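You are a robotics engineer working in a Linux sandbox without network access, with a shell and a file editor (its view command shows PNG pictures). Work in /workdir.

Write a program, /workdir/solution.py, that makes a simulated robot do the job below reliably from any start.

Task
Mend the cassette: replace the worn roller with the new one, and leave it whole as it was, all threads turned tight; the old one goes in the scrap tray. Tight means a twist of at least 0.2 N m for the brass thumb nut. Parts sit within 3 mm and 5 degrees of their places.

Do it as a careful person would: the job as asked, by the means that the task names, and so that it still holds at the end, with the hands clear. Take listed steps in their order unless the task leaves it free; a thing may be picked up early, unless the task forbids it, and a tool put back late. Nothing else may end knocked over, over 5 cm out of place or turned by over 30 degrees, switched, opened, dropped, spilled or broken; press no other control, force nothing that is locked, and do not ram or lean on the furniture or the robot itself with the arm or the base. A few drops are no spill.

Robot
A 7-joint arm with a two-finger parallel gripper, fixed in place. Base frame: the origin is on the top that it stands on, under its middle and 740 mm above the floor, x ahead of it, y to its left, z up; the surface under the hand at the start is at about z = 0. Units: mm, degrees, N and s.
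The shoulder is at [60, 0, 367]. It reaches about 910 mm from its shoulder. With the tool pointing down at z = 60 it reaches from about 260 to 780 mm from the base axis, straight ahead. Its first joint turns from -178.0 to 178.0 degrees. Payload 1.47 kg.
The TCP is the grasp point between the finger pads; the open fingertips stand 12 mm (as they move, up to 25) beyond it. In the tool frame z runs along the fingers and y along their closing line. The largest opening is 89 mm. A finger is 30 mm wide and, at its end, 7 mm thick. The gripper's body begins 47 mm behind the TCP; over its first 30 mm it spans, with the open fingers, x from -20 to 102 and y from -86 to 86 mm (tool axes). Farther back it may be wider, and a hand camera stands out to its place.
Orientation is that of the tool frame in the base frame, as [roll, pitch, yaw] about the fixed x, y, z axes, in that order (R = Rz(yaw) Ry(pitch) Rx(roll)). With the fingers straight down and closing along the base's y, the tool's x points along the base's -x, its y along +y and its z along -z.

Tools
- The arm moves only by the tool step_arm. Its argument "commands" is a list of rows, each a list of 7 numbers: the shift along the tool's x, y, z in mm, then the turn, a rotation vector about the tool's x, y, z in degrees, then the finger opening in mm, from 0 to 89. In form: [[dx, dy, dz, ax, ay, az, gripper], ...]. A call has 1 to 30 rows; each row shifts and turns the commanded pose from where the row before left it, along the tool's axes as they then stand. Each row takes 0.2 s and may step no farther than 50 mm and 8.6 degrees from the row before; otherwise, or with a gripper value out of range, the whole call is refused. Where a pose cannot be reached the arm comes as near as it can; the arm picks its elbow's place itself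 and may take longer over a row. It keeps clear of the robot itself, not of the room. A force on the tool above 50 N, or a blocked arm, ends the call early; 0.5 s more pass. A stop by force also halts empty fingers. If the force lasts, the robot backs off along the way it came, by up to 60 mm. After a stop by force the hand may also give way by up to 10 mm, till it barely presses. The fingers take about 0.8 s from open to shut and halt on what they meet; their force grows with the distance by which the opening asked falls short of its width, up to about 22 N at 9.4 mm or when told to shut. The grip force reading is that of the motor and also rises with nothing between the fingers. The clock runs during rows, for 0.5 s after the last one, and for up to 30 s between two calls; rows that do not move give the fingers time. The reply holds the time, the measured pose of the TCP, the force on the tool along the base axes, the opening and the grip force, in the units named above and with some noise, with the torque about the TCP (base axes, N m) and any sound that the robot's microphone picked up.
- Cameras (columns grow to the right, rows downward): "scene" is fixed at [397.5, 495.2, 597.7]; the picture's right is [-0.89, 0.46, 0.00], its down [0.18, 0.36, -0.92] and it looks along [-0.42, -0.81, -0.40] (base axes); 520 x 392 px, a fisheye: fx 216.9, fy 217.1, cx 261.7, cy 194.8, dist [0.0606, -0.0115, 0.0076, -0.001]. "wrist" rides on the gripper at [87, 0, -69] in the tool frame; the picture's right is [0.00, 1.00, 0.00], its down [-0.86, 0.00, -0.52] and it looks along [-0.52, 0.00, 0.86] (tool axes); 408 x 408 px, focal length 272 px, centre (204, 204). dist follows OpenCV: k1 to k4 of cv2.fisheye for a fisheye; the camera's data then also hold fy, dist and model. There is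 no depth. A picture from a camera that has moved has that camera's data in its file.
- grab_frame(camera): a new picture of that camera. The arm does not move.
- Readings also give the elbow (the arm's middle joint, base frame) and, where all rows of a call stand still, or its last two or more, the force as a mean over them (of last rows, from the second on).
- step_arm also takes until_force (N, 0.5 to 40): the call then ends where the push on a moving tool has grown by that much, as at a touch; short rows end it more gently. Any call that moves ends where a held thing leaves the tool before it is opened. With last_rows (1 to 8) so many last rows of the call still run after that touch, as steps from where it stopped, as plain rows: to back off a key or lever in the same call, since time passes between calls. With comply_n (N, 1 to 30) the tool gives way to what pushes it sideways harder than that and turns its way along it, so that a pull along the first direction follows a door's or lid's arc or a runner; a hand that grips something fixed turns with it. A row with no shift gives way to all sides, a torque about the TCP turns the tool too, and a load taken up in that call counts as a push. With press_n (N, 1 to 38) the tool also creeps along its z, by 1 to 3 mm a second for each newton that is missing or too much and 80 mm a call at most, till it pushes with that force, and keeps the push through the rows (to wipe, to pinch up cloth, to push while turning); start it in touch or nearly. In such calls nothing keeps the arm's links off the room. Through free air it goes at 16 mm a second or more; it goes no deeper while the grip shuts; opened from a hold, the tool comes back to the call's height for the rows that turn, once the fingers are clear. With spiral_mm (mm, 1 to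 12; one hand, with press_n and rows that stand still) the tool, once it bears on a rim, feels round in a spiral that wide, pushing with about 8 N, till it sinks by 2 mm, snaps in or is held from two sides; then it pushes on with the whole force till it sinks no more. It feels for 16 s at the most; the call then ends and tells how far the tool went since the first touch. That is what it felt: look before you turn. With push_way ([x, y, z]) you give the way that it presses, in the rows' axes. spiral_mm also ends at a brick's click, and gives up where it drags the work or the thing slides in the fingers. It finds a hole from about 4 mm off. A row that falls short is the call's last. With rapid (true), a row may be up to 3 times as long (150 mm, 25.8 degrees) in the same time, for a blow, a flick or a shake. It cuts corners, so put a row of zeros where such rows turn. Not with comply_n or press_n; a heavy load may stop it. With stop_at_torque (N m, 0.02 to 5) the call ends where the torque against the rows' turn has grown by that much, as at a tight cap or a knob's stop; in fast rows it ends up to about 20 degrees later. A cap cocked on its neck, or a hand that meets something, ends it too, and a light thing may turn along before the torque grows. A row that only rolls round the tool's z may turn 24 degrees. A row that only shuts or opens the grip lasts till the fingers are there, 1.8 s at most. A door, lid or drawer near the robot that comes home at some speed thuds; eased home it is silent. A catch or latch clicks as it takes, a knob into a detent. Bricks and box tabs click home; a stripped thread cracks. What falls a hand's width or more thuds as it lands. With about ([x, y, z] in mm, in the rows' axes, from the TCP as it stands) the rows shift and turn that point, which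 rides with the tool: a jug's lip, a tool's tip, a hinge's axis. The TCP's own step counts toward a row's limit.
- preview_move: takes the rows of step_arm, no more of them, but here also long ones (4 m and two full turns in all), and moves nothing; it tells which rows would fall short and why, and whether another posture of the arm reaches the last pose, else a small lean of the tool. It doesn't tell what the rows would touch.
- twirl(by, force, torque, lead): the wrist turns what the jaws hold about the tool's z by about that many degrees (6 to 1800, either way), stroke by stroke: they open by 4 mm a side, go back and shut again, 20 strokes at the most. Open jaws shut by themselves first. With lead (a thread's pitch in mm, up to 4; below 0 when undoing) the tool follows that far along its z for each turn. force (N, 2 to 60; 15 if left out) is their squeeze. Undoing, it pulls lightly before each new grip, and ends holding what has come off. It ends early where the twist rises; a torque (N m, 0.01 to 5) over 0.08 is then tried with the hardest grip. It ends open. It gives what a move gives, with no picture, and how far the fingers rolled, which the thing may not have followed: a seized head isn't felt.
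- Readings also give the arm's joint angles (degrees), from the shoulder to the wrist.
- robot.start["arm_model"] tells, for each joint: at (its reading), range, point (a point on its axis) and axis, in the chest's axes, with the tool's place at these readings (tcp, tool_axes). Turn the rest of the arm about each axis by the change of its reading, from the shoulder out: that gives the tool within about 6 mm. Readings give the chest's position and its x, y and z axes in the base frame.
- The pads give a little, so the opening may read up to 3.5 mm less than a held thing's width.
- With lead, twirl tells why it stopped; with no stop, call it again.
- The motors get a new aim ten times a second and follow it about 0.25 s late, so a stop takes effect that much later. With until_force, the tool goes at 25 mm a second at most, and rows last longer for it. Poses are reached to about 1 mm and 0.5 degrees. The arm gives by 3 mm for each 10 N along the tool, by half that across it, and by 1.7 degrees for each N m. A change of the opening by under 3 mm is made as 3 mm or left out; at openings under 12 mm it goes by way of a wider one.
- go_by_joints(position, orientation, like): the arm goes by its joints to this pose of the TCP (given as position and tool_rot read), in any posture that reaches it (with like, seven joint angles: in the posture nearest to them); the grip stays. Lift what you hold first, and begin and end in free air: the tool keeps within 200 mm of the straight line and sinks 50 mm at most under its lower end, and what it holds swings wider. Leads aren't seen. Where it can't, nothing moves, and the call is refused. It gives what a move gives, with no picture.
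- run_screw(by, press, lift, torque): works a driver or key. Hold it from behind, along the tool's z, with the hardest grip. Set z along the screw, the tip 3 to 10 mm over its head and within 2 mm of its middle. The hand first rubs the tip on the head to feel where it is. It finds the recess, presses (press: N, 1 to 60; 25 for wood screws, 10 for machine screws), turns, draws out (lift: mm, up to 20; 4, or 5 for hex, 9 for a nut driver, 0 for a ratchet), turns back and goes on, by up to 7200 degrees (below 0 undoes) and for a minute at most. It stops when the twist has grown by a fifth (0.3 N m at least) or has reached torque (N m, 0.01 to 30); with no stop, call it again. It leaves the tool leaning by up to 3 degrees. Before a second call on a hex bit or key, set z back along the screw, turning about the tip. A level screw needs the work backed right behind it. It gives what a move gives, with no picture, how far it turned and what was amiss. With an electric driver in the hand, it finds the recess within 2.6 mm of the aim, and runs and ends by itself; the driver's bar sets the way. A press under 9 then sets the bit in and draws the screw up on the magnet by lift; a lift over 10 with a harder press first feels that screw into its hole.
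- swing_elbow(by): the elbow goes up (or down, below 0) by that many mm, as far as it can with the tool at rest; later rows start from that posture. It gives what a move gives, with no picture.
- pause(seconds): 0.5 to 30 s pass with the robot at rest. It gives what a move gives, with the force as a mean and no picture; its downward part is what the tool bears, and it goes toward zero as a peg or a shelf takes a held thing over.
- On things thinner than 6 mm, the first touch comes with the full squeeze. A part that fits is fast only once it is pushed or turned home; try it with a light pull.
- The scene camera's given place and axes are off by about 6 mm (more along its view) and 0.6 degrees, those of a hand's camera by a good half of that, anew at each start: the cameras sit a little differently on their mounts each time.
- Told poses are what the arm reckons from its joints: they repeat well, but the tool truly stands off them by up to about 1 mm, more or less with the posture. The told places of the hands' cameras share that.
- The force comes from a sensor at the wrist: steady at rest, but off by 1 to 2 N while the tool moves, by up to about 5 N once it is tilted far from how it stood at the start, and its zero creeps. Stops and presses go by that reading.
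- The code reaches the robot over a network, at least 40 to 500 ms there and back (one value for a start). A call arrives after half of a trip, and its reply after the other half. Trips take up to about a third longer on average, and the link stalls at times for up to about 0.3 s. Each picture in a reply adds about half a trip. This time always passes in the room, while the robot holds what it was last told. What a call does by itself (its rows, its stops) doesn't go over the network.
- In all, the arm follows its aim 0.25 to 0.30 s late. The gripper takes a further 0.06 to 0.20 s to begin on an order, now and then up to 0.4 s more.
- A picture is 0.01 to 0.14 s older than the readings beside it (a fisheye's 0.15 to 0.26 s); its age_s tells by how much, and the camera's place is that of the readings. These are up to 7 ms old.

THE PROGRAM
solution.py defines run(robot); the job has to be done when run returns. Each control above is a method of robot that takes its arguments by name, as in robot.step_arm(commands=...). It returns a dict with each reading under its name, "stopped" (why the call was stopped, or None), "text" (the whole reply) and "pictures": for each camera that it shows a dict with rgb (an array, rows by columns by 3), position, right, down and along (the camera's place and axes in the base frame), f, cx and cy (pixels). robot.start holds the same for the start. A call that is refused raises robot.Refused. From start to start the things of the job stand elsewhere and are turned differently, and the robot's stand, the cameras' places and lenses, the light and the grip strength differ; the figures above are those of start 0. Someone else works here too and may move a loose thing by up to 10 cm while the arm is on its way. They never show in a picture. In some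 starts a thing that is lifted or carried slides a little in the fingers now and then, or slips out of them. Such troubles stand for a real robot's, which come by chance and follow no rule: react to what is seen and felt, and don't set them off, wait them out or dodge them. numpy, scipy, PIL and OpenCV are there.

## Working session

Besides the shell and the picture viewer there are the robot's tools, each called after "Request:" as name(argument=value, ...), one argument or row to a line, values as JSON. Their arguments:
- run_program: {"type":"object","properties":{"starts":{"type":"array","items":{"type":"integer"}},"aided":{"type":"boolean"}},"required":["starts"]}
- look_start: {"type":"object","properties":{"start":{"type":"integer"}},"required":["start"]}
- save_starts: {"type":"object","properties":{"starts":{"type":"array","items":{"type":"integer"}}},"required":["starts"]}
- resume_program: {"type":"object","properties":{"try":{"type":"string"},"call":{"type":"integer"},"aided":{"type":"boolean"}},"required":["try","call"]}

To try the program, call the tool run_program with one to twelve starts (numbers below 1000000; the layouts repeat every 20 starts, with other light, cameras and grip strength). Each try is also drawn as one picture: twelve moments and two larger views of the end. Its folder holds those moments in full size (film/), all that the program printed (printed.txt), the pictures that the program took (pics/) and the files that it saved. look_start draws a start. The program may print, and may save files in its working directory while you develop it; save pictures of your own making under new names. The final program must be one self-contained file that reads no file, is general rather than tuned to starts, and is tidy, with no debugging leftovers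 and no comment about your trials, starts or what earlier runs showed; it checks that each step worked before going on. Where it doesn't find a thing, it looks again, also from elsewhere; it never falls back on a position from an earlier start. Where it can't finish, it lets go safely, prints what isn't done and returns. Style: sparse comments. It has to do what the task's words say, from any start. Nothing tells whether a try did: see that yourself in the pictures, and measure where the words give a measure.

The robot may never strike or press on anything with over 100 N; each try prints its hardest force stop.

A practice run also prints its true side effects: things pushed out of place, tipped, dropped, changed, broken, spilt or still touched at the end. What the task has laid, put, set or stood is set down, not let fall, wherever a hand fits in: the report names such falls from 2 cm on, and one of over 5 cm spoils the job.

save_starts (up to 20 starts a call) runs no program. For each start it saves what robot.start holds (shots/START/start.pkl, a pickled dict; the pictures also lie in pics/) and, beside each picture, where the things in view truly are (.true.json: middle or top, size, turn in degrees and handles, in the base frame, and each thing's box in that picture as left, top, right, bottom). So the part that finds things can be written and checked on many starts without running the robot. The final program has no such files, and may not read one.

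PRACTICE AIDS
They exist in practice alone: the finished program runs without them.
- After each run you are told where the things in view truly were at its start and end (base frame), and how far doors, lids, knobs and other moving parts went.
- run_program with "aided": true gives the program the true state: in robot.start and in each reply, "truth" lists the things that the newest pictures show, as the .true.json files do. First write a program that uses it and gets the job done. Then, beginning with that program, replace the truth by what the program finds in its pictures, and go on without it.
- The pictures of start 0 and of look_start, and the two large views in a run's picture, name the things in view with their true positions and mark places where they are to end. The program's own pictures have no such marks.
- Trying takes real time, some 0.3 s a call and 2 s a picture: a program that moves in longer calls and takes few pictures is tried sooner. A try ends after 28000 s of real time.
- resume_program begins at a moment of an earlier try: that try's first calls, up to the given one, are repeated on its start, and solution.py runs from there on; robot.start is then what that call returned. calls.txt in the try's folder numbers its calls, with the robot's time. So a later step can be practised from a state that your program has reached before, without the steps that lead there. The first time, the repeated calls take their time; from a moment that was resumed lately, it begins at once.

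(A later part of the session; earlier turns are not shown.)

```bash
cd /workdir && ls && wc -l src/*.py && cat build.sh && cat src/a_vision.py
```

```text
__pycache__
build.sh
devlib.py
lg.sh
mont.py
old
pics
runs
shots
solution.py
src
start0
t_cal.py
t_cal2.py
t_elbow.py
t_ground.py
t_held.py
t_held2.py
t_held3.py
t_map.py
t_p2.py
t_p3.py
t_parts.py
tl.py
tmp
   332 src/a_vision.py
   204 src/b_parts.py
   163 src/c_arm.py
  1372 src/clean.py
   673 src/d_job.py
    46 src/x_exp1.py
    47 src/x_exp2.py
    23 src/x_exp3.py
   115 src/z_dev.py
  2975 total
#!/bin/bash
cd /workdir
cat src/a_vision.py src/b_parts.py src/c_arm.py src/d_job.py > src/clean.py
if [ "$1" = final ]; then cp src/clean.py solution.py; else cat src/clean.py src/z_dev.py > solution.py; fi
python3 -c "import ast,sys; ast.parse(open('solution.py').read())" && wc -l solution.py
"""Replaces the worn roller of the cassette, seeing with the wrist camera. Units: mm, degrees, N."""
from contextlib import suppress
from copy import copy
from dataclasses import dataclass, replace

import cv2
import numpy as np
from scipy import ndimage
from scipy.optimize import least_squares
from scipy.spatial.transform import Rotation

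# The cassette's frame has x along the bars and its origin on the table, between the studs.
BAR_Y, PIN_X = 32.0, 100.0
PLATE_TOP, WALL_TOP, BAR_TOP, NUT_TOP = 8.0, 50.0, 58.0, 70.0
AXLE_Z, SLOTS, ROLLER_RADIUS = 44.0, (-140.0, -60.0, 60.0, 140.0), 27.0
CASSETTE_HALF = (200.0, 55.0)

# The robot stands on a raised plate that overhangs the table.
SHOULDER, STAND_HALF = np.array([60.0, 0.0, 367.0]), (142.0, 222.0)


class Failed(Exception):
    """The job cannot go on."""


class Dropped(Exception):
    """The part has left the fingers."""


def pose(position=(0, 0, 0), turn=(0, 0, 0)):
    """A 4 x 4 pose from a position and a rotation vector."""
    result = np.eye(4)
    result[:3, :3] = Rotation.from_rotvec(np.radians(turn)).as_matrix()
    result[:3, 3] = position
    return result


def flat(x, y, z, yaw=0.0):
    return pose((x, y, z), (0, 0, yaw))


def inverse(frame):
    return np.linalg.inv(frame)


def apply(frame, points):
    return np.asarray(points, float) @ frame[:3, :3].T + frame[:3, 3]


def apart(first, second):
    """The level distance between two poses."""
    return np.hypot(*(first - second)[:2, 3])


def yaw_of(frame):
    return np.degrees(np.arctan2(frame[1, 0], frame[0, 0]))


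def turn_of(frame):
    return np.degrees(Rotation.from_matrix(frame[:3, :3]).as_rotvec())


def wrap(angle, period=360.0):
    return (angle + period / 2) % period - period / 2


def ring(radius, centre, axis=2, count=24):
    angles = np.arange(count) * 2 * np.pi / count
    points = np.column_stack([radius * np.cos(angles), radius * np.sin(angles), np.zeros(count)])
    return np.roll(points, axis + 1, axis=1) + centre


def grid(xs, ys, zs):
    return np.stack(np.meshgrid(xs, ys, zs, indexing='ij'), -1).reshape(-1, 3).astype(float)


def sample(image, pixels):
    pixels = np.clip(pixels, -10, 10000).astype(np.float32)
    return cv2.remap(image, pixels[..., 0], pixels[..., 1], cv2.INTER_LINEAR)


class Camera:
    """What is learned about the wrist camera: its colour balance, mount and the fingers' place."""

    def __init__(self, pictures):
        stack = np.array([picture['rgb'] for picture in pictures], np.float32)
        brightest = cv2.GaussianBlur(stack.max(axis=(0, 3)), (0, 0), 1.5)
        dark = brightest < 0.55 * np.median(brightest)
        dark[:len(dark) * 11 // 20] = False
        grey = stack[:, cv2.erode(dark.astype(np.uint8), np.ones((7, 7))) > 0].mean(axis=(0, 1))
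        self.gain = grey.mean() / grey
        self.fingers = cv2.dilate(dark.astype(np.uint8), np.ones((13, 13))) > 0
        self.mount = np.eye(4)


class View:
    """One picture with its camera pose, colour classes and the shades that edges are sought in."""

    def __init__(self, picture, camera, hidden=None):
        self.camera = camera
        axes = np.column_stack([picture[key] for key in ('right', 'down', 'along')])
        self.told = pose(picture['position'], np.degrees(Rotation.from_matrix(axes).as_rotvec()))
        self.f = picture['f']
        self.centre = np.array([picture['cx'], picture['cy']]) - 0.5
        rgb = picture['rgb'].astype(np.float32) * camera.gain
        rgb *= 130 / np.percentile(rgb[:240, :, 1], 70)
        r, g, b = cv2.split(cv2.GaussianBlur(rgb, (0, 0), 0.7))
        self.shade = {'warm': r - b, 'red': r - g, 'grey': r - (g + b) / 2, 'light': r}
        green, blue = np.log((g + 4) / (r + 4)), np.log((b + 4) / (g + 4))
        classes = {
            'seen': np.ones(r.shape, bool),
            'mat': (green > 0.17) & (np.abs(blue) < 0.2),
            'yellow': (blue < -0.35) & (green > -0.55) & (green < 0.05),
            'red': (green < -0.6) & (blue > -0.3),
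            'black': (np.abs(green) < 0.15) & (np.abs(blue) < 0.2) & (g < 75),
        }
        classes['brass'] = classes['yellow'] | ((blue < -0.05) & (green < 0.1) & (g > 170))
        classes['thing'] = ~classes['mat']
        classes['plain'] = classes['thing'] & ~classes['red']
        clear = ~(camera.fingers if hidden is None else hidden)
        self.mask = {name: (mask & clear).astype(np.float32) for name, mask in classes.items()}

    @property
    def pose(self):
        return self.told @ self.camera.mount

    def project(self, points, mount=None):
        local = apply(inverse(self.pose if mount is None else self.told @ mount), points)
        return self.centre + self.f * local[..., :2] / np.maximum(local[..., 2:], 1.0)

    def silhouette(self, points):
        image = np.zeros(self.mask['seen'].shape, np.uint8)
        corners = np.clip(self.project(points), -9000, 9000).round().astype(np.int32)
        return cv2.fillConvexPoly(image, cv2.convexHull(corners), 1)

    def without(self, bodies):
        """A copy that is blind where these point sets are."""
        covered = sum((self.silhouette(points) for points in bodies), np.zeros_like(self.mask['seen']))
        clear = cv2.dilate(covered, np.ones((5, 5))) == 0
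        view = copy(self)
        view.mask = {name: mask * clear for name, mask in self.mask.items()}
        return view


class Plan:
    """A square of a level plane, on which the pictures are laid out as seen from above."""

    def __init__(self, frame, half, cell):
        self.frame, self.cell = frame, cell
        self.axis = np.arange(-half, half + cell / 2, cell)
        self.x, self.y = np.meshgrid(self.axis, self.axis)
        self.points = apply(frame, np.dstack([self.x, self.y, 0 * self.x]))

    def share(self, views, name):
        """The share of the views that show the class at each cell, and how many views see it."""
        hits, seen = np.zeros((2,) + self.x.shape, np.float32)
        for view in views:
            pixels = view.project(self.points)
            offset = self.points - view.pose[:3, 3]
            steep = np.hypot(offset[..., 0], offset[..., 1]) < -2.0 * offset[..., 2]
            hits += sample(view.mask[name], pixels) * steep
            seen += sample(view.mask['seen'], pixels) * steep
        return hits / np.maximum(seen, 0.5), seen

    def peaks(self, image, shape, half, yaws=(0,), count=1, spacing=40.0):
        """The best (score, pose) of a template; shape(x, y) gives its inside and its surround."""
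        axis = np.arange(-(half // self.cell), half // self.cell + 1) * self.cell
        x, y = np.meshgrid(axis, axis)
        best, best_yaw = np.full(image.shape, -9.0), np.zeros(image.shape)
        for yaw in yaws:
            c, s = np.cos(np.radians(yaw)), np.sin(np.radians(yaw))
            inside, around = shape(c * x + s * y, c * y - s * x)
            kernel = (inside / inside.sum() - around / around.sum()).astype(np.float32)
            score = cv2.filter2D(image, -1, kernel, borderType=cv2.BORDER_CONSTANT)
            best_yaw[score > best] = yaw
            best = np.maximum(best, score)
        found = []
        for _ in range(count):
            at = np.unravel_index(best.argmax(), best.shape)
            found.append((best[at], self.frame @ flat(self.x[at], self.y[at], 0, best_yaw[at])))
            best[np.hypot(self.x - self.x[at], self.y - self.y[at]) < spacing] = -9.0
        return found


def box_shape(half_x, half_y, gap, width):
    def shape(x, y):
        outside = np.maximum(np.abs(x) - half_x, np.abs(y) - half_y)
        return outside <= 0, (outside > gap) & (outside <= gap + width)
    return shape


def disc_shape(radius, gap, width):
    def shape(x, y):
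        outside = np.hypot(x, y) - radius
        return outside <= 0, (outside > gap) & (outside <= gap + width)
    return shape


def bars_shape(x, y):
    inside, around = box_shape(165, 9, 7, 14)(x, np.abs(y) - BAR_Y)
    return inside, around


def find_edges(view, frame, outline, reach):
    """Seeks the edge across a convex outline: model points, normals, found pixels, contrasts."""
    points, shade, sign = outline
    points = points[apply(inverse(view.pose) @ frame, points)[:, 2] > 25]
    if len(points) < 3:
        return None
    corners = view.project(apply(frame, points))
    hull = cv2.convexHull(corners.astype(np.float32), returnPoints=False)[:, 0]
    after = np.roll(hull, -1)
    sides = corners[after] - corners[hull]
    lengths = np.linalg.norm(sides, axis=1) + 1e-9
    ends = np.cumsum(lengths)
    stations = np.linspace(0, ends[-1], int(np.clip(ends[-1] / 2.5, 16, 800)), endpoint=False)
    side = np.searchsorted(ends, stations, side='right')
    part = (1 - (ends[side] - stations) / lengths[side])[:, None]
    model = points[hull[side]] * (1 - part) + points[after[side]] * part
    normals = sides[side][:, ::-1] * (1, -1) / lengths[side, None]
    pixels = view.project(apply(frame, model))
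    steps = np.arange(-reach - 1.5, reach + 1.6, 0.5)
    lines = pixels[:, None] + normals[:, None] * steps[:, None]
    clear = sample(view.mask['seen'], lines).min(axis=1) > 0.99
    if not clear.any():
        return None
    profiles = sign * sample(view.shade[shade], lines[clear])
    drop = profiles[:, :-4] - profiles[:, 4:]
    steps = steps[2:-2]
    at = (drop * np.exp(-0.3 * (steps / reach) ** 2))[:, 1:-1].argmax(axis=1) + 1
    before, peak, beyond = (drop[np.arange(len(at)), at + k] for k in (-1, 0, 1))
    shift = steps[at] + 0.25 * np.clip((beyond - before) / np.maximum(2 * peak - before - beyond, 1e-3), -1, 1)
    return model[clear], normals[clear], pixels[clear] + normals[clear] * shift[:, None], peak


def fit_outlines(views, outlines, start, leeway, reaches=(6, 4, 2.5, 2)):
    """Fits a pose to the edges in the views. leeway is the doubt in its own three shifts and
    turns. Gives the pose and, for each outline, the share of its edge that was met."""
    leeway, change = np.asarray(leeway, float), np.zeros(6)

    def moved(by):
        return start @ pose(by[:3] * leeway[:3], by[3:] * leeway[3:])

    def misses(by):
        frame = moved(by)
        return np.concatenate([((view.project(apply(frame, model)) - found) * normals).sum(axis=1)
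                               for _, view, (model, normals, found, _) in edges])

    for reach in reaches:
        edges = [(k, view, find_edges(view, moved(change), outline, reach))
                 for view in views for k, outline in enumerate(outlines)]
        edges = [edge for edge in edges if edge[2] is not None]
        if not edges:
            return start, np.zeros(len(outlines))
        contrast = np.concatenate([edge[2][3] for edge in edges])
        trust = np.clip(contrast / 20, 0, 1) ** 2
        miss = misses(change)
        slopes = np.column_stack([(misses(change + 1e-3 * step) - miss) / 1e-3 for step in np.eye(6)])
        step = np.zeros(6)
        for scale in np.geomspace(reach, reach / 4, 5):
            weights = trust / (1 + ((miss + slopes @ step) / scale) ** 2) ** 2
            step = -np.linalg.solve(slopes.T @ (slopes * weights[:, None]) + np.eye(6),
                                    slopes.T @ (miss * weights) + change)
        change = change + step
    met = (np.abs(misses(change)) < 1.2) & (contrast > 7)
    owner = np.concatenate([np.full(len(edge[2][3]), edge[0]) for edge in edges])
    return moved(change), np.array([met[owner == k].sum() / max((owner == k).sum(), 12)
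                                    for k in range(len(outlines))])


def find_hole(view, frame, reach):
    """The middle of a round hole in a yellow face, within reach of the frame, or None."""
    plan = Plan(frame, reach + 9, 0.5)
    pixels = view.project(plan.points)
    warm = sample(view.shade['warm'], pixels) * (sample(view.mask['seen'], pixels) > 0.99)
    soft = cv2.GaussianBlur(warm, (0, 0), 2)
    around = np.min([np.roll(soft, np.round(12 * step[:2]).astype(int), (0, 1)) for step in ring(1, 0, count=12)], axis=0)
    depth = (around - soft) / (np.maximum(around, 0) + 15)
    depth[np.hypot(plan.x, plan.y) > reach] = 0
    at = np.unravel_index(depth.argmax(), depth.shape)
    if depth[at] < 0.25:
        return None
    middle = np.array([plan.x[at], plan.y[at]])
    basis = np.dstack([np.ones_like(warm), plan.x, plan.y])
    for _ in range(4):
        distance = np.hypot(plan.x - middle[0], plan.y - middle[1])
        rim = (distance > 5) & (distance < 6.5)
        face = basis @ np.linalg.lstsq(basis[rim], warm[rim], rcond=None)[0]
        weight = np.clip(0.8 - warm / np.maximum(face, 5), 0, 0.5) * (distance < 5.5)
        if weight.sum() < 10:
            return None
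        middle = np.array([(weight * plan.x).sum(), (weight * plan.y).sum()]) / weight.sum()
    return apply(frame, (*middle, 0))


def find_cassette(views):
    """A rough pose from the two yellow bars, with its score."""
    plan = Plan(flat(0, 0, BAR_TOP - 2), 950, 5.0)
    score, frame = plan.peaks(plan.share(views, 'yellow')[0], bars_shape, 195, np.arange(0, 180, 4))[0]
    plan = Plan(frame, 220, 2.0)
    score, frame = plan.peaks(plan.share(views, 'yellow')[0], bars_shape, 195, np.arange(-3, 3.1, 0.5))[0]
    return score, flat(*frame[:2, 3], 0, yaw_of(frame))


MARKS = np.array([(x, y, BAR_TOP if x else NUT_TOP) for y in (-BAR_Y, BAR_Y) for x in (-PIN_X, 0, PIN_X)])


def calibrate(views, camera, cassette):
    """Fits the camera's mount and the cassette's pose to the pins and studs seen in the views."""
    guess = np.zeros(10)
    leeway = np.array([4, 4, 4, 0.4, 0.4, 0.4, 30, 30, 0.1, 10])

    def unpack(values):
        return pose(values[:3], values[3:6]), cassette @ flat(*values[6:])

    def misses(values):
        mount, frame = unpack(values)
        return np.concatenate([(view.project(apply(frame, mark), mount) - pixel) / 0.3
                               for view, mark, pixel in sightings] + [values / leeway])

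    for reach in (14, 4):
        sightings = []
        for view in views:
            for mark in MARKS:
                hole = find_hole(view, unpack(guess)[1] @ pose(mark), reach)
                if hole is not None:
                    sightings.append((view, mark, view.project(hole)))
        if len(sightings) < 2 * len(views):
            return None
        guess = least_squares(misses, guess, loss='soft_l1').x
        camera.mount = unpack(guess)[0]
    return unpack(guess)[1] if np.median(np.abs(misses(guess)[:-10])) < 2 else None
```

```bash
cd /workdir && cat src/b_parts.py
```

```text
@dataclass(frozen=True, eq=False)
class Kind:
    """A sort of part. Its frame lies at its middle, with z up and y along the fingers' closing line."""
    body: np.ndarray      # points that span its shape
    outlines: list        # edges that show when it lies flat: (points, shade, sign)
    colour: str           # the colour class it is sought by
    shows: tuple          # a colour class and the least share of it in its outline
    shape: object         # its template from above
    half: tuple
    rest: float           # height of its middle when it lies flat
    face: float           # height of the template over its middle
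    yaws: tuple = (0,)
    axis: int = 0         # the axis that tells how it lies
    hold: float = 0.0     # height of the TCP over its middle in a grip
    width: float = 0.0
    engage: float = 0.0   # depth to which it enters its seat
    play: tuple = ()      # shift along and across the fingers and pitch that still let it be seated
    marks: tuple = ()     # further edges that show in the hand


DISC = np.vstack([ring(13.9, (0, 0, z), count=48) for z in (-5.6, 5.6)])
NUT = Kind(DISC, [(DISC[48:], 'warm', 1), (ring(3.2, (0, 0, 6)), 'light', -1)], 'brass', ('brass', 0.5),
           disc_shape(12, 9, 8), (14, 14), rest=6, face=6, axis=2, hold=21.3, width=27.2, engage=6, play=(9, 6, 6))
PLANK = grid(np.linspace(-165, 165, 23), (-9, 9), (-4, 4))
BAR = Kind(PLANK, [(PLANK, 'warm', 1), (ring(3.6, (0, 0, 4)), 'light', -1)], 'yellow', ('yellow', 0.6),
           box_shape(165, 9, 8, 10), (165, 9), rest=4, face=4, yaws=tuple(range(0, 180, 3)), hold=23, width=18,
           engage=20, play=(12, 6, 12))
TREAD = np.vstack([ring(radius, (x, 0, 0), 0, 48) for x, radius in ((-18, 25), (-16, 27), (16, 27), (18, 25))])
ROLLER = Kind(TREAD, [(TREAD, 'grey', 1)], 'black', ('black', 0.45), disc_shape(19, 26, 12), (34, 27),
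              rest=ROLLER_RADIUS, face=0, hold=15, width=53.6, engage=10, play=(9, 9, 12),
              marks=((ring(16.2, (18.3, 0, 0), 0, 48), 'light', 1),))
WORN = replace(ROLLER, colour='plain', shows=('red', 0.04))
BOX = np.vstack([ring(8, corner) for corner in grid((-57, 57), (-57, 57), (-20, 20))])
TRAY = Kind(BOX, [(BOX, 'red', 1)], 'red', ('red', 0.4), box_shape(60, 60, 20, 15), (65, 65),
            rest=20, face=20, yaws=tuple(range(0, 90, 6)))
TRAY_FLOOR = 4.0


@dataclass(eq=False)
class Part:
    name: str
    kind: Kind
    frame: np.ndarray = None
    seat: np.ndarray = None

    @property
    def body(self):
        return apply(self.frame, self.kind.body)


def coloured_like(kind, views, frame):
    name, least = kind.shows
    inside = [view.silhouette(apply(frame, 0.9 * kind.body)) for view in views]
    hits, seen = (sum((view.mask[key] * area).sum() for view, area in zip(views, inside)) for key in (name, 'seen'))
    return hits > least * seen


def locate(kind, views, near, radius, allowed):
    """The pose of the part of this kind that lies flat on the table nearest to a pose on it, or None."""
    span = kind.half[0] + 45
    plan = Plan(flat(*near[:2, 3], near[2, 3] + kind.rest + kind.face), radius + span, 2.5 if radius < 200 else 4.0)
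    share = plan.share(views, kind.colour)[0]
    found = []
    for score, guess in plan.peaks(share, kind.shape, span, kind.yaws, count=8, spacing=min(kind.half) + 15):
        if score < 0.35 or apart(guess, near) > radius or not allowed(guess):
            continue
        if kind is BAR:
            guess = centre_bar(views, guess)
        leeway = (8, 8, 0.05, 0, 0, 0 if kind is NUT else 12)
        fits = [fit_outlines(views, kind.outlines, guess @ flat(0, 0, -kind.face, turn), leeway, (8, 6, 4, 2.5, 2))
                for turn in (range(0, 180, 30) if kind.body is TREAD else (0,))]
        frame, met = max(fits, key=lambda fit: fit[1].sum())
        if met.min() > 0.35 and met.mean() > 0.62 and allowed(frame) and coloured_like(kind, views, frame):
            found.append(frame)
    return min(found, key=lambda frame: apart(frame, near), default=None)


def centre_bar(views, guess):
    """Shifts the pose of a bar's top along it to where its three holes and its ends match best."""
    xs = np.arange(-330.0, 331.0)
    yellow, seen = np.zeros((2, len(xs)))
    for view in views:
        pixels = view.project(apply(guess, grid(xs, np.arange(-5, 5.1), (0,))).reshape(len(xs), -1, 3))
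        visible = sample(view.mask['seen'], pixels).min(axis=1) > 0.99
        warm = sample(view.shade['warm'], pixels).clip(0, None).mean(axis=1)
        yellow += visible * warm / np.maximum(cv2.medianBlur(warm.clip(0, 255).astype(np.uint8), 21)[:, 0], 40)
        seen += visible
    yellow /= np.maximum(seen, 1)

    def mismatch(shift):
        model = 1.0 * (np.abs(xs - shift) < 165)
        for x in (-PIN_X, 0, PIN_X):
            model[np.abs(xs - shift - x) < 3] = 0.6
        return ((yellow - model) ** 2)[seen > 0].sum()

    return guess @ flat(min(np.arange(-150.0, 151.0), key=mismatch), 0, 0)


def lumps(views, colour, near, radius):
    """The clusters of space over the table that show the colour in most views, as point sets."""
    plans = [Plan(flat(*near[:2, 3], near[2, 3] + z), radius, 4.0) for z in range(2, 100, 4)]
    shares, counts = np.swapaxes([plan.share(views, colour) for plan in plans], 0, 1)
    labels, count = ndimage.label((shares > 0.6) & (shares * counts > 1.6))
    points = np.array([plan.points for plan in plans])
    sizes = np.bincount(labels.ravel())[1:]
    return [points[labels == k + 1] for k in np.argsort(-sizes)[:12] if sizes[k] >= 15]


def ways_to_lie(kind, lump):
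    """Poses from which a part is fitted to a lump."""
    middle = lump.mean(axis=0)
    if kind is BAR:
        along = np.linalg.svd(lump - middle, full_matrices=False)[2][0]
        frame = flat(*middle, np.degrees(np.arctan2(along[1], along[0]))) @ pose(
            turn=(0, -np.degrees(np.arcsin(along[2])), 0))
        low, high = np.percentile((lump - middle) @ along, (0.5, 99.5))
        shifts = [(low + high) / 2] if high - low > 305 else [low + 165, high - 165] if high - low > 120 else []
        return [frame @ pose((shift, 0, z), (roll, 0, 0))
                for shift in shifts for z in (0, -12) for roll in (0, 45, 90, 135)]
    slants = [(0, 0)] + [(40, yaw) for yaw in range(0, 360, 45)] + [(90, yaw) for yaw in range(0, 180, 30)]
    upright = pose(turn=(0, 0 if kind is NUT else -90, 0))
    return [flat(*middle, yaw) @ pose(turn=(0, slant, 0)) @ upright for slant, yaw in slants]


def locate_anyhow(kind, views, near, radius, known, allowed):
    """The pose of a part that may lie in any way, from views all round it, or None."""
    outlines = [(kind.body, *kind.outlines[0][1:])]
    leeway = (8, 8, 8) + {NUT: (20, 20, 0), BAR: (20, 4, 3)}.get(kind, (0, 20, 20))
    best, best_met = None, 0.5
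    for lump in lumps([view.without(known) for view in views], kind.colour, near, radius):
        if not allowed(pose(lump.mean(axis=0))):
            continue
        for start in ways_to_lie(kind, lump):
            frame, (met,) = fit_outlines(views, outlines, start, leeway, (10, 7, 4, 2.5, 2))
            lowest = apply(frame, kind.body)[:, 2].min() - near[2, 3]
            if met > best_met and -5 < lowest < 80 and allowed(frame) and coloured_like(kind, views, frame):
                best, best_met = frame, met
    if best is None:
        return None
    level = flat(*best[:2, 3], near[2, 3] + kind.rest, yaw_of(best))
    level, (met,) = fit_outlines(views, outlines, level, (3, 3, 0.05, 0, 0, 0 if kind is NUT else 5))
    return level if met > best_met - 0.07 else best


def worn_slot(views, cassette):
    """The place along the cassette of the roller that is not plain black, or None."""
    shares = []
    for x in SLOTS:
        plan = Plan(cassette @ flat(x, 0, AXLE_Z + ROLLER_RADIUS - 1), 14, 2.0)
        shares.append(plan.share(views, 'red')[0].mean() + 0.3 * (1 - plan.share(views, 'black')[0].mean()))
    first, second = np.sort(shares)[::-1][:2]
    return SLOTS[int(np.argmax(shares))] if first > second + 0.08 else None


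def cassette_height(points, slots):
    """The height of the cassette without bars and nuts, under points given in its frame."""
    x, y = points[..., 0], np.abs(points[..., 1])
    heights = [PLATE_TOP * ((np.abs(x) < 192) & (y < 57)),
               WALL_TOP * ((np.abs(x) < 172) & (np.abs(y - BAR_Y) < 10.5)),
               BAR_TOP * (np.hypot(np.abs(x) - PIN_X, y - BAR_Y) < 4),
               NUT_TOP * (np.hypot(x, y - BAR_Y) < 5)]
    for slot in slots:
        squared = (ROLLER_RADIUS + 1) ** 2 - (x - slot) ** 2
        heights.append((AXLE_Z + np.sqrt(np.abs(squared))) * ((squared > 0) & (y < 20)))
    return np.max(heights, axis=0)


class Ground:
    """A map round the cassette: where the mat is bare, and how far off the big things stand."""

    def __init__(self, views, cassette):
        self.plan = plan = Plan(cassette, 650, 5.0)
        stand = (np.abs(plan.points[..., :2]) < STAND_HALF).all(axis=2)
        mat = (plan.share(views, 'mat')[0] > 0.1) & ~stand
        self.from_cassette = np.maximum(np.abs(plan.x) - CASSETTE_HALF[0], np.abs(plan.y) - CASSETTE_HALF[1])
        self.bare = mat & (self.from_cassette > 25)
        other = ~mat & (self.from_cassette > 10) & (plan.share(views, 'red')[0] < 0.3)
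        big = cv2.morphologyEx(other.astype(np.uint8), cv2.MORPH_OPEN,
                               cv2.getStructuringElement(cv2.MORPH_ELLIPSE, (19, 19))) | stand
        self.room = (cv2.distanceTransform(1 - big, cv2.DIST_L2, 5)
                     - cv2.distanceTransform(big, cv2.DIST_L2, 5)) * plan.cell

    def at(self, layer, points):
        cells = (apply(inverse(self.plan.frame), points)[:, :2] - self.plan.axis[0]) / self.plan.cell
        return sample(layer.astype(np.float32), np.clip(cells, 0, len(layer) - 1)[None])[0]

    def place_for(self, kind, near, others, margins=(28, 18)):
        """The pose of a part lying parallel to the cassette on bare mat, clear of the other parts."""
        plan, bare = self.plan, self.bare.astype(np.uint8)
        for other in others:
            cells = (apply(inverse(plan.frame), other.body)[:, :2] - plan.axis[0]) / plan.cell
            cv2.fillConvexPoly(bare, cv2.convexHull(cells.round().astype(np.int32)), 0)
        reach = np.linalg.norm(plan.points[..., :2] - SHOULDER[:2], axis=2)
        cost = np.linalg.norm(plan.points[..., :2] - near[:2, 3], axis=2) + 4 * (
            np.maximum(150 - self.room, 0) + np.maximum(reach - 650, 0) + np.maximum(340 - reach, 0))
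        for margin in margins:
            size = [2 * int((half + margin) / plan.cell) + 1 for half in kind.half[::-1]]
            fits = (cv2.erode(bare, np.ones(size), borderValue=0) > 0) & (reach > 240) & (reach < 700)
            if fits.any():
                at = np.unravel_index(np.where(fits, cost, np.inf).argmin(), cost.shape)
                return plan.frame @ flat(plan.x[at], plan.y[at], kind.rest)
        raise Failed('there is no bare place to put a part down')
```

```bash
cd /workdir && cat src/c_arm.py
```

```text
FLIP = pose(turn=(180, 0, 0))
OPEN, SHUT_TIP = 89.0, 24.3


def raised(frame, by):
    return pose((0, 0, by)) @ frame


def at_height(frame, z):
    return raised(frame, z - frame[2, 3])


def azimuth(frame):
    return np.degrees(np.arctan2(frame[1, 3] - SHOULDER[1], frame[0, 3] - SHOULDER[0]))


def wrist_of(tool):
    """Where the wrist is, seen from the shoulder."""
    return apply(tool, (0, 0, -247)) - SHOULDER


def within_reach(tool, pivot=None):
    """Leans the tool about the pivot, as far as is needed to keep the elbow a little bent."""
    pivot = tool if pivot is None else pivot
    bearing = flat(*pivot[:3, 3], azimuth(pivot))
    for lean in range(36):
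        leaning = bearing @ pose(turn=(0, -lean, 0))
        result = leaning @ inverse(bearing) @ tool
        if np.linalg.norm(wrist_of(result) - 76 * leaning[:3, 0]) < 638:
            break
    return result


class Arm:
    """Moves the tool by absolute poses; aim is the commanded pose that the rows build on."""

    def __init__(self, robot):
        self.robot, self.reading = robot, robot.start
        self.aim, self.doubt, self.turn_trust = self.pose, 0.05, 0.2
        self.opening, self.load, self.load_width = OPEN, None, 0.0

    @property
    def pose(self):
        frame = pose(self.reading['position'])
        frame[:3, :3] = Rotation.from_euler('xyz', self.reading['tool_rot'], degrees=True).as_matrix()
        return frame

    @property
    def wrist_angle(self):
        return self.reading['joint angles'][6]

    @property
    def force(self):
        return np.array(self.reading.get('mean force', self.reading['wrist_force']), float)

    def shift_rows(self, down=0.0, count=1):
        return [[0, 0, down / count, 0, 0, 0, self.opening]] * count

    def roll_rows(self, angle, step=24.0):
        count = int(np.ceil(abs(angle) / step))
        return [[0, 0, 0, 0, 0, angle / count, self.opening] for _ in range(count)]

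    def grip_rows(self, opening):
        self.opening = opening
        return self.shift_rows()

    def run(self, rows, free=False, **options):
        """Runs the rows and tells whether they were stopped. Moves in free air correct the aim."""
        start = self.aim[:3, 3].copy()
        self.reading = self.robot.step_arm(commands=[[float(value) for value in row] for row in rows], **options)
        for row in rows:
            self.aim = self.aim @ pose(row[:3], row[3:6])
        way, told = self.aim[:3, 3] - start, self.pose
        error = inverse(self.aim) @ told
        stopped = bool(self.reading['stopped'])
        if stopped and 'until_force' in options and way @ way > 0.1 and np.linalg.norm(turn_of(error)) < 1:
            self.aim[:3, 3] = start + way * ((told[:3, 3] - start) @ way) / (way @ way)
            self.doubt += 0.1
        elif stopped or np.linalg.norm(error[:3, 3]) > 5:
            self.aim, self.doubt, self.turn_trust, stopped = told, 0.2, 0.5, True
        elif free:
            self.doubt += 0.005 + (0.002 * np.linalg.norm(way)) ** 2
            trust = self.doubt / (self.doubt + 0.14)
            self.aim = self.aim @ pose(trust * error[:3, 3], self.turn_trust * turn_of(error))
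            self.doubt *= 1 - trust
            self.turn_trust = max(0.12, self.turn_trust / (1 + self.turn_trust))
        if self.load is not None and self.reading['width'] < self.load_width - 6:
            self.reading = self.robot.step_arm(commands=self.shift_rows(0, 3))
            if self.reading['width'] < 4:
                raise Dropped()
            self.load_width = self.reading['width']
        return stopped

    def grip(self, opening):
        if opening != self.opening:
            self.run(self.grip_rows(opening))

    def roll_to(self, wrist_angle):
        if abs(wrist_angle - self.wrist_angle) > 1:
            self.run(self.roll_rows(wrist_angle - self.wrist_angle), free=True)

    def raise_elbow(self, slack=110.0):
        """Long rolls of the wrist let the elbow sag sideways."""
        wrist, elbow = wrist_of(self.aim), self.reading['elbow'] - SHOULDER
        aside = np.cross(wrist, (0, 0, 1))
        if abs(elbow @ aside) > slack * np.linalg.norm(aside) and abs(self.reading['joint angles'][2]) < 90:
            self.reading = self.robot.swing_elbow(by=400)

    def untwist(self):
        """They also wind the upper arm against the first joint. Needs free air round the hand."""
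        self.raise_elbow(70)
        like = np.array(self.reading['joint angles'], float)
        if abs(like[2]) > 22:
            like[[0, 2, 4]] = azimuth(self.aim), 0, 0
            with suppress(self.robot.Refused):
                self.reading = self.robot.go_by_joints(position=self.reading['position'],
                                                       orientation=self.reading['tool_rot'], like=like.tolist())
                self.aim, self.doubt, self.turn_trust = self.pose, 0.2, 0.5

    def wrist_angle_at(self, goal):
        swing = wrap(azimuth(goal) - azimuth(self.aim))
        return wrap(self.wrist_angle + swing - yaw_of(goal) + yaw_of(self.aim))

    def path(self, goal, step):
        """Poses along the straight way, bent round the base, turning as the wrist allows."""
        start, end = self.aim[:3, 3], goal[:3, 3]
        turn = self.wrist_angle + wrap(azimuth(goal) - azimuth(self.aim)) - self.wrist_angle_at(goal)
        lean = turn_of(flat(0, 0, 0, -turn) @ goal @ inverse(self.aim))
        points = np.linspace(start, end, 100) - SHOULDER
        radii = np.linalg.norm(points[:, :2], axis=1)
        points[:, :2] *= np.maximum(1.0, min(300, radii[0], radii[-1]) / radii)[:, None]
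        lengths = np.append(0, np.cumsum(np.linalg.norm(np.diff(points, axis=0), axis=1) + 1e-9))
        count = int(np.ceil(max(lengths[-1] / step, (abs(turn) + np.linalg.norm(lean)) / 7.5)))
        frames = []
        for part in np.arange(1, count + 1) / count:
            frame = flat(0, 0, 0, part * turn) @ pose(turn=part * lean) @ self.aim
            frame[:3, 3] = SHOULDER + [np.interp(part * lengths[-1], lengths, axis) for axis in points.T]
            frames.append(frame)
        return frames

    def line(self, goal, step, **options):
        """Goes to the goal in steps of this length; True if it was stopped."""
        while True:
            chain = [self.aim] + self.path(goal, step)
            changes = [inverse(before) @ after for before, after in zip(chain, chain[1:31])]
            if self.run([[*change[:3, 3], *turn_of(change), self.opening] for change in changes], True, **options):
                return True
            if len(chain) <= 31:
                return False

    def go(self, goal):
        for _ in range(2):
            if not self.line(goal, 25.0 if self.load else 42.0):
                return
            self.raise_elbow()
        if np.linalg.norm(self.pose[:3, 3] - goal[:3, 3]) > 10:
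            raise Failed('the arm could not get where it had to')

    def feel(self, goal, step=1.5, force=3.5):
        """Creeps towards the goal; True if it touched something on the way."""
        return self.line(goal, step, until_force=force)
```

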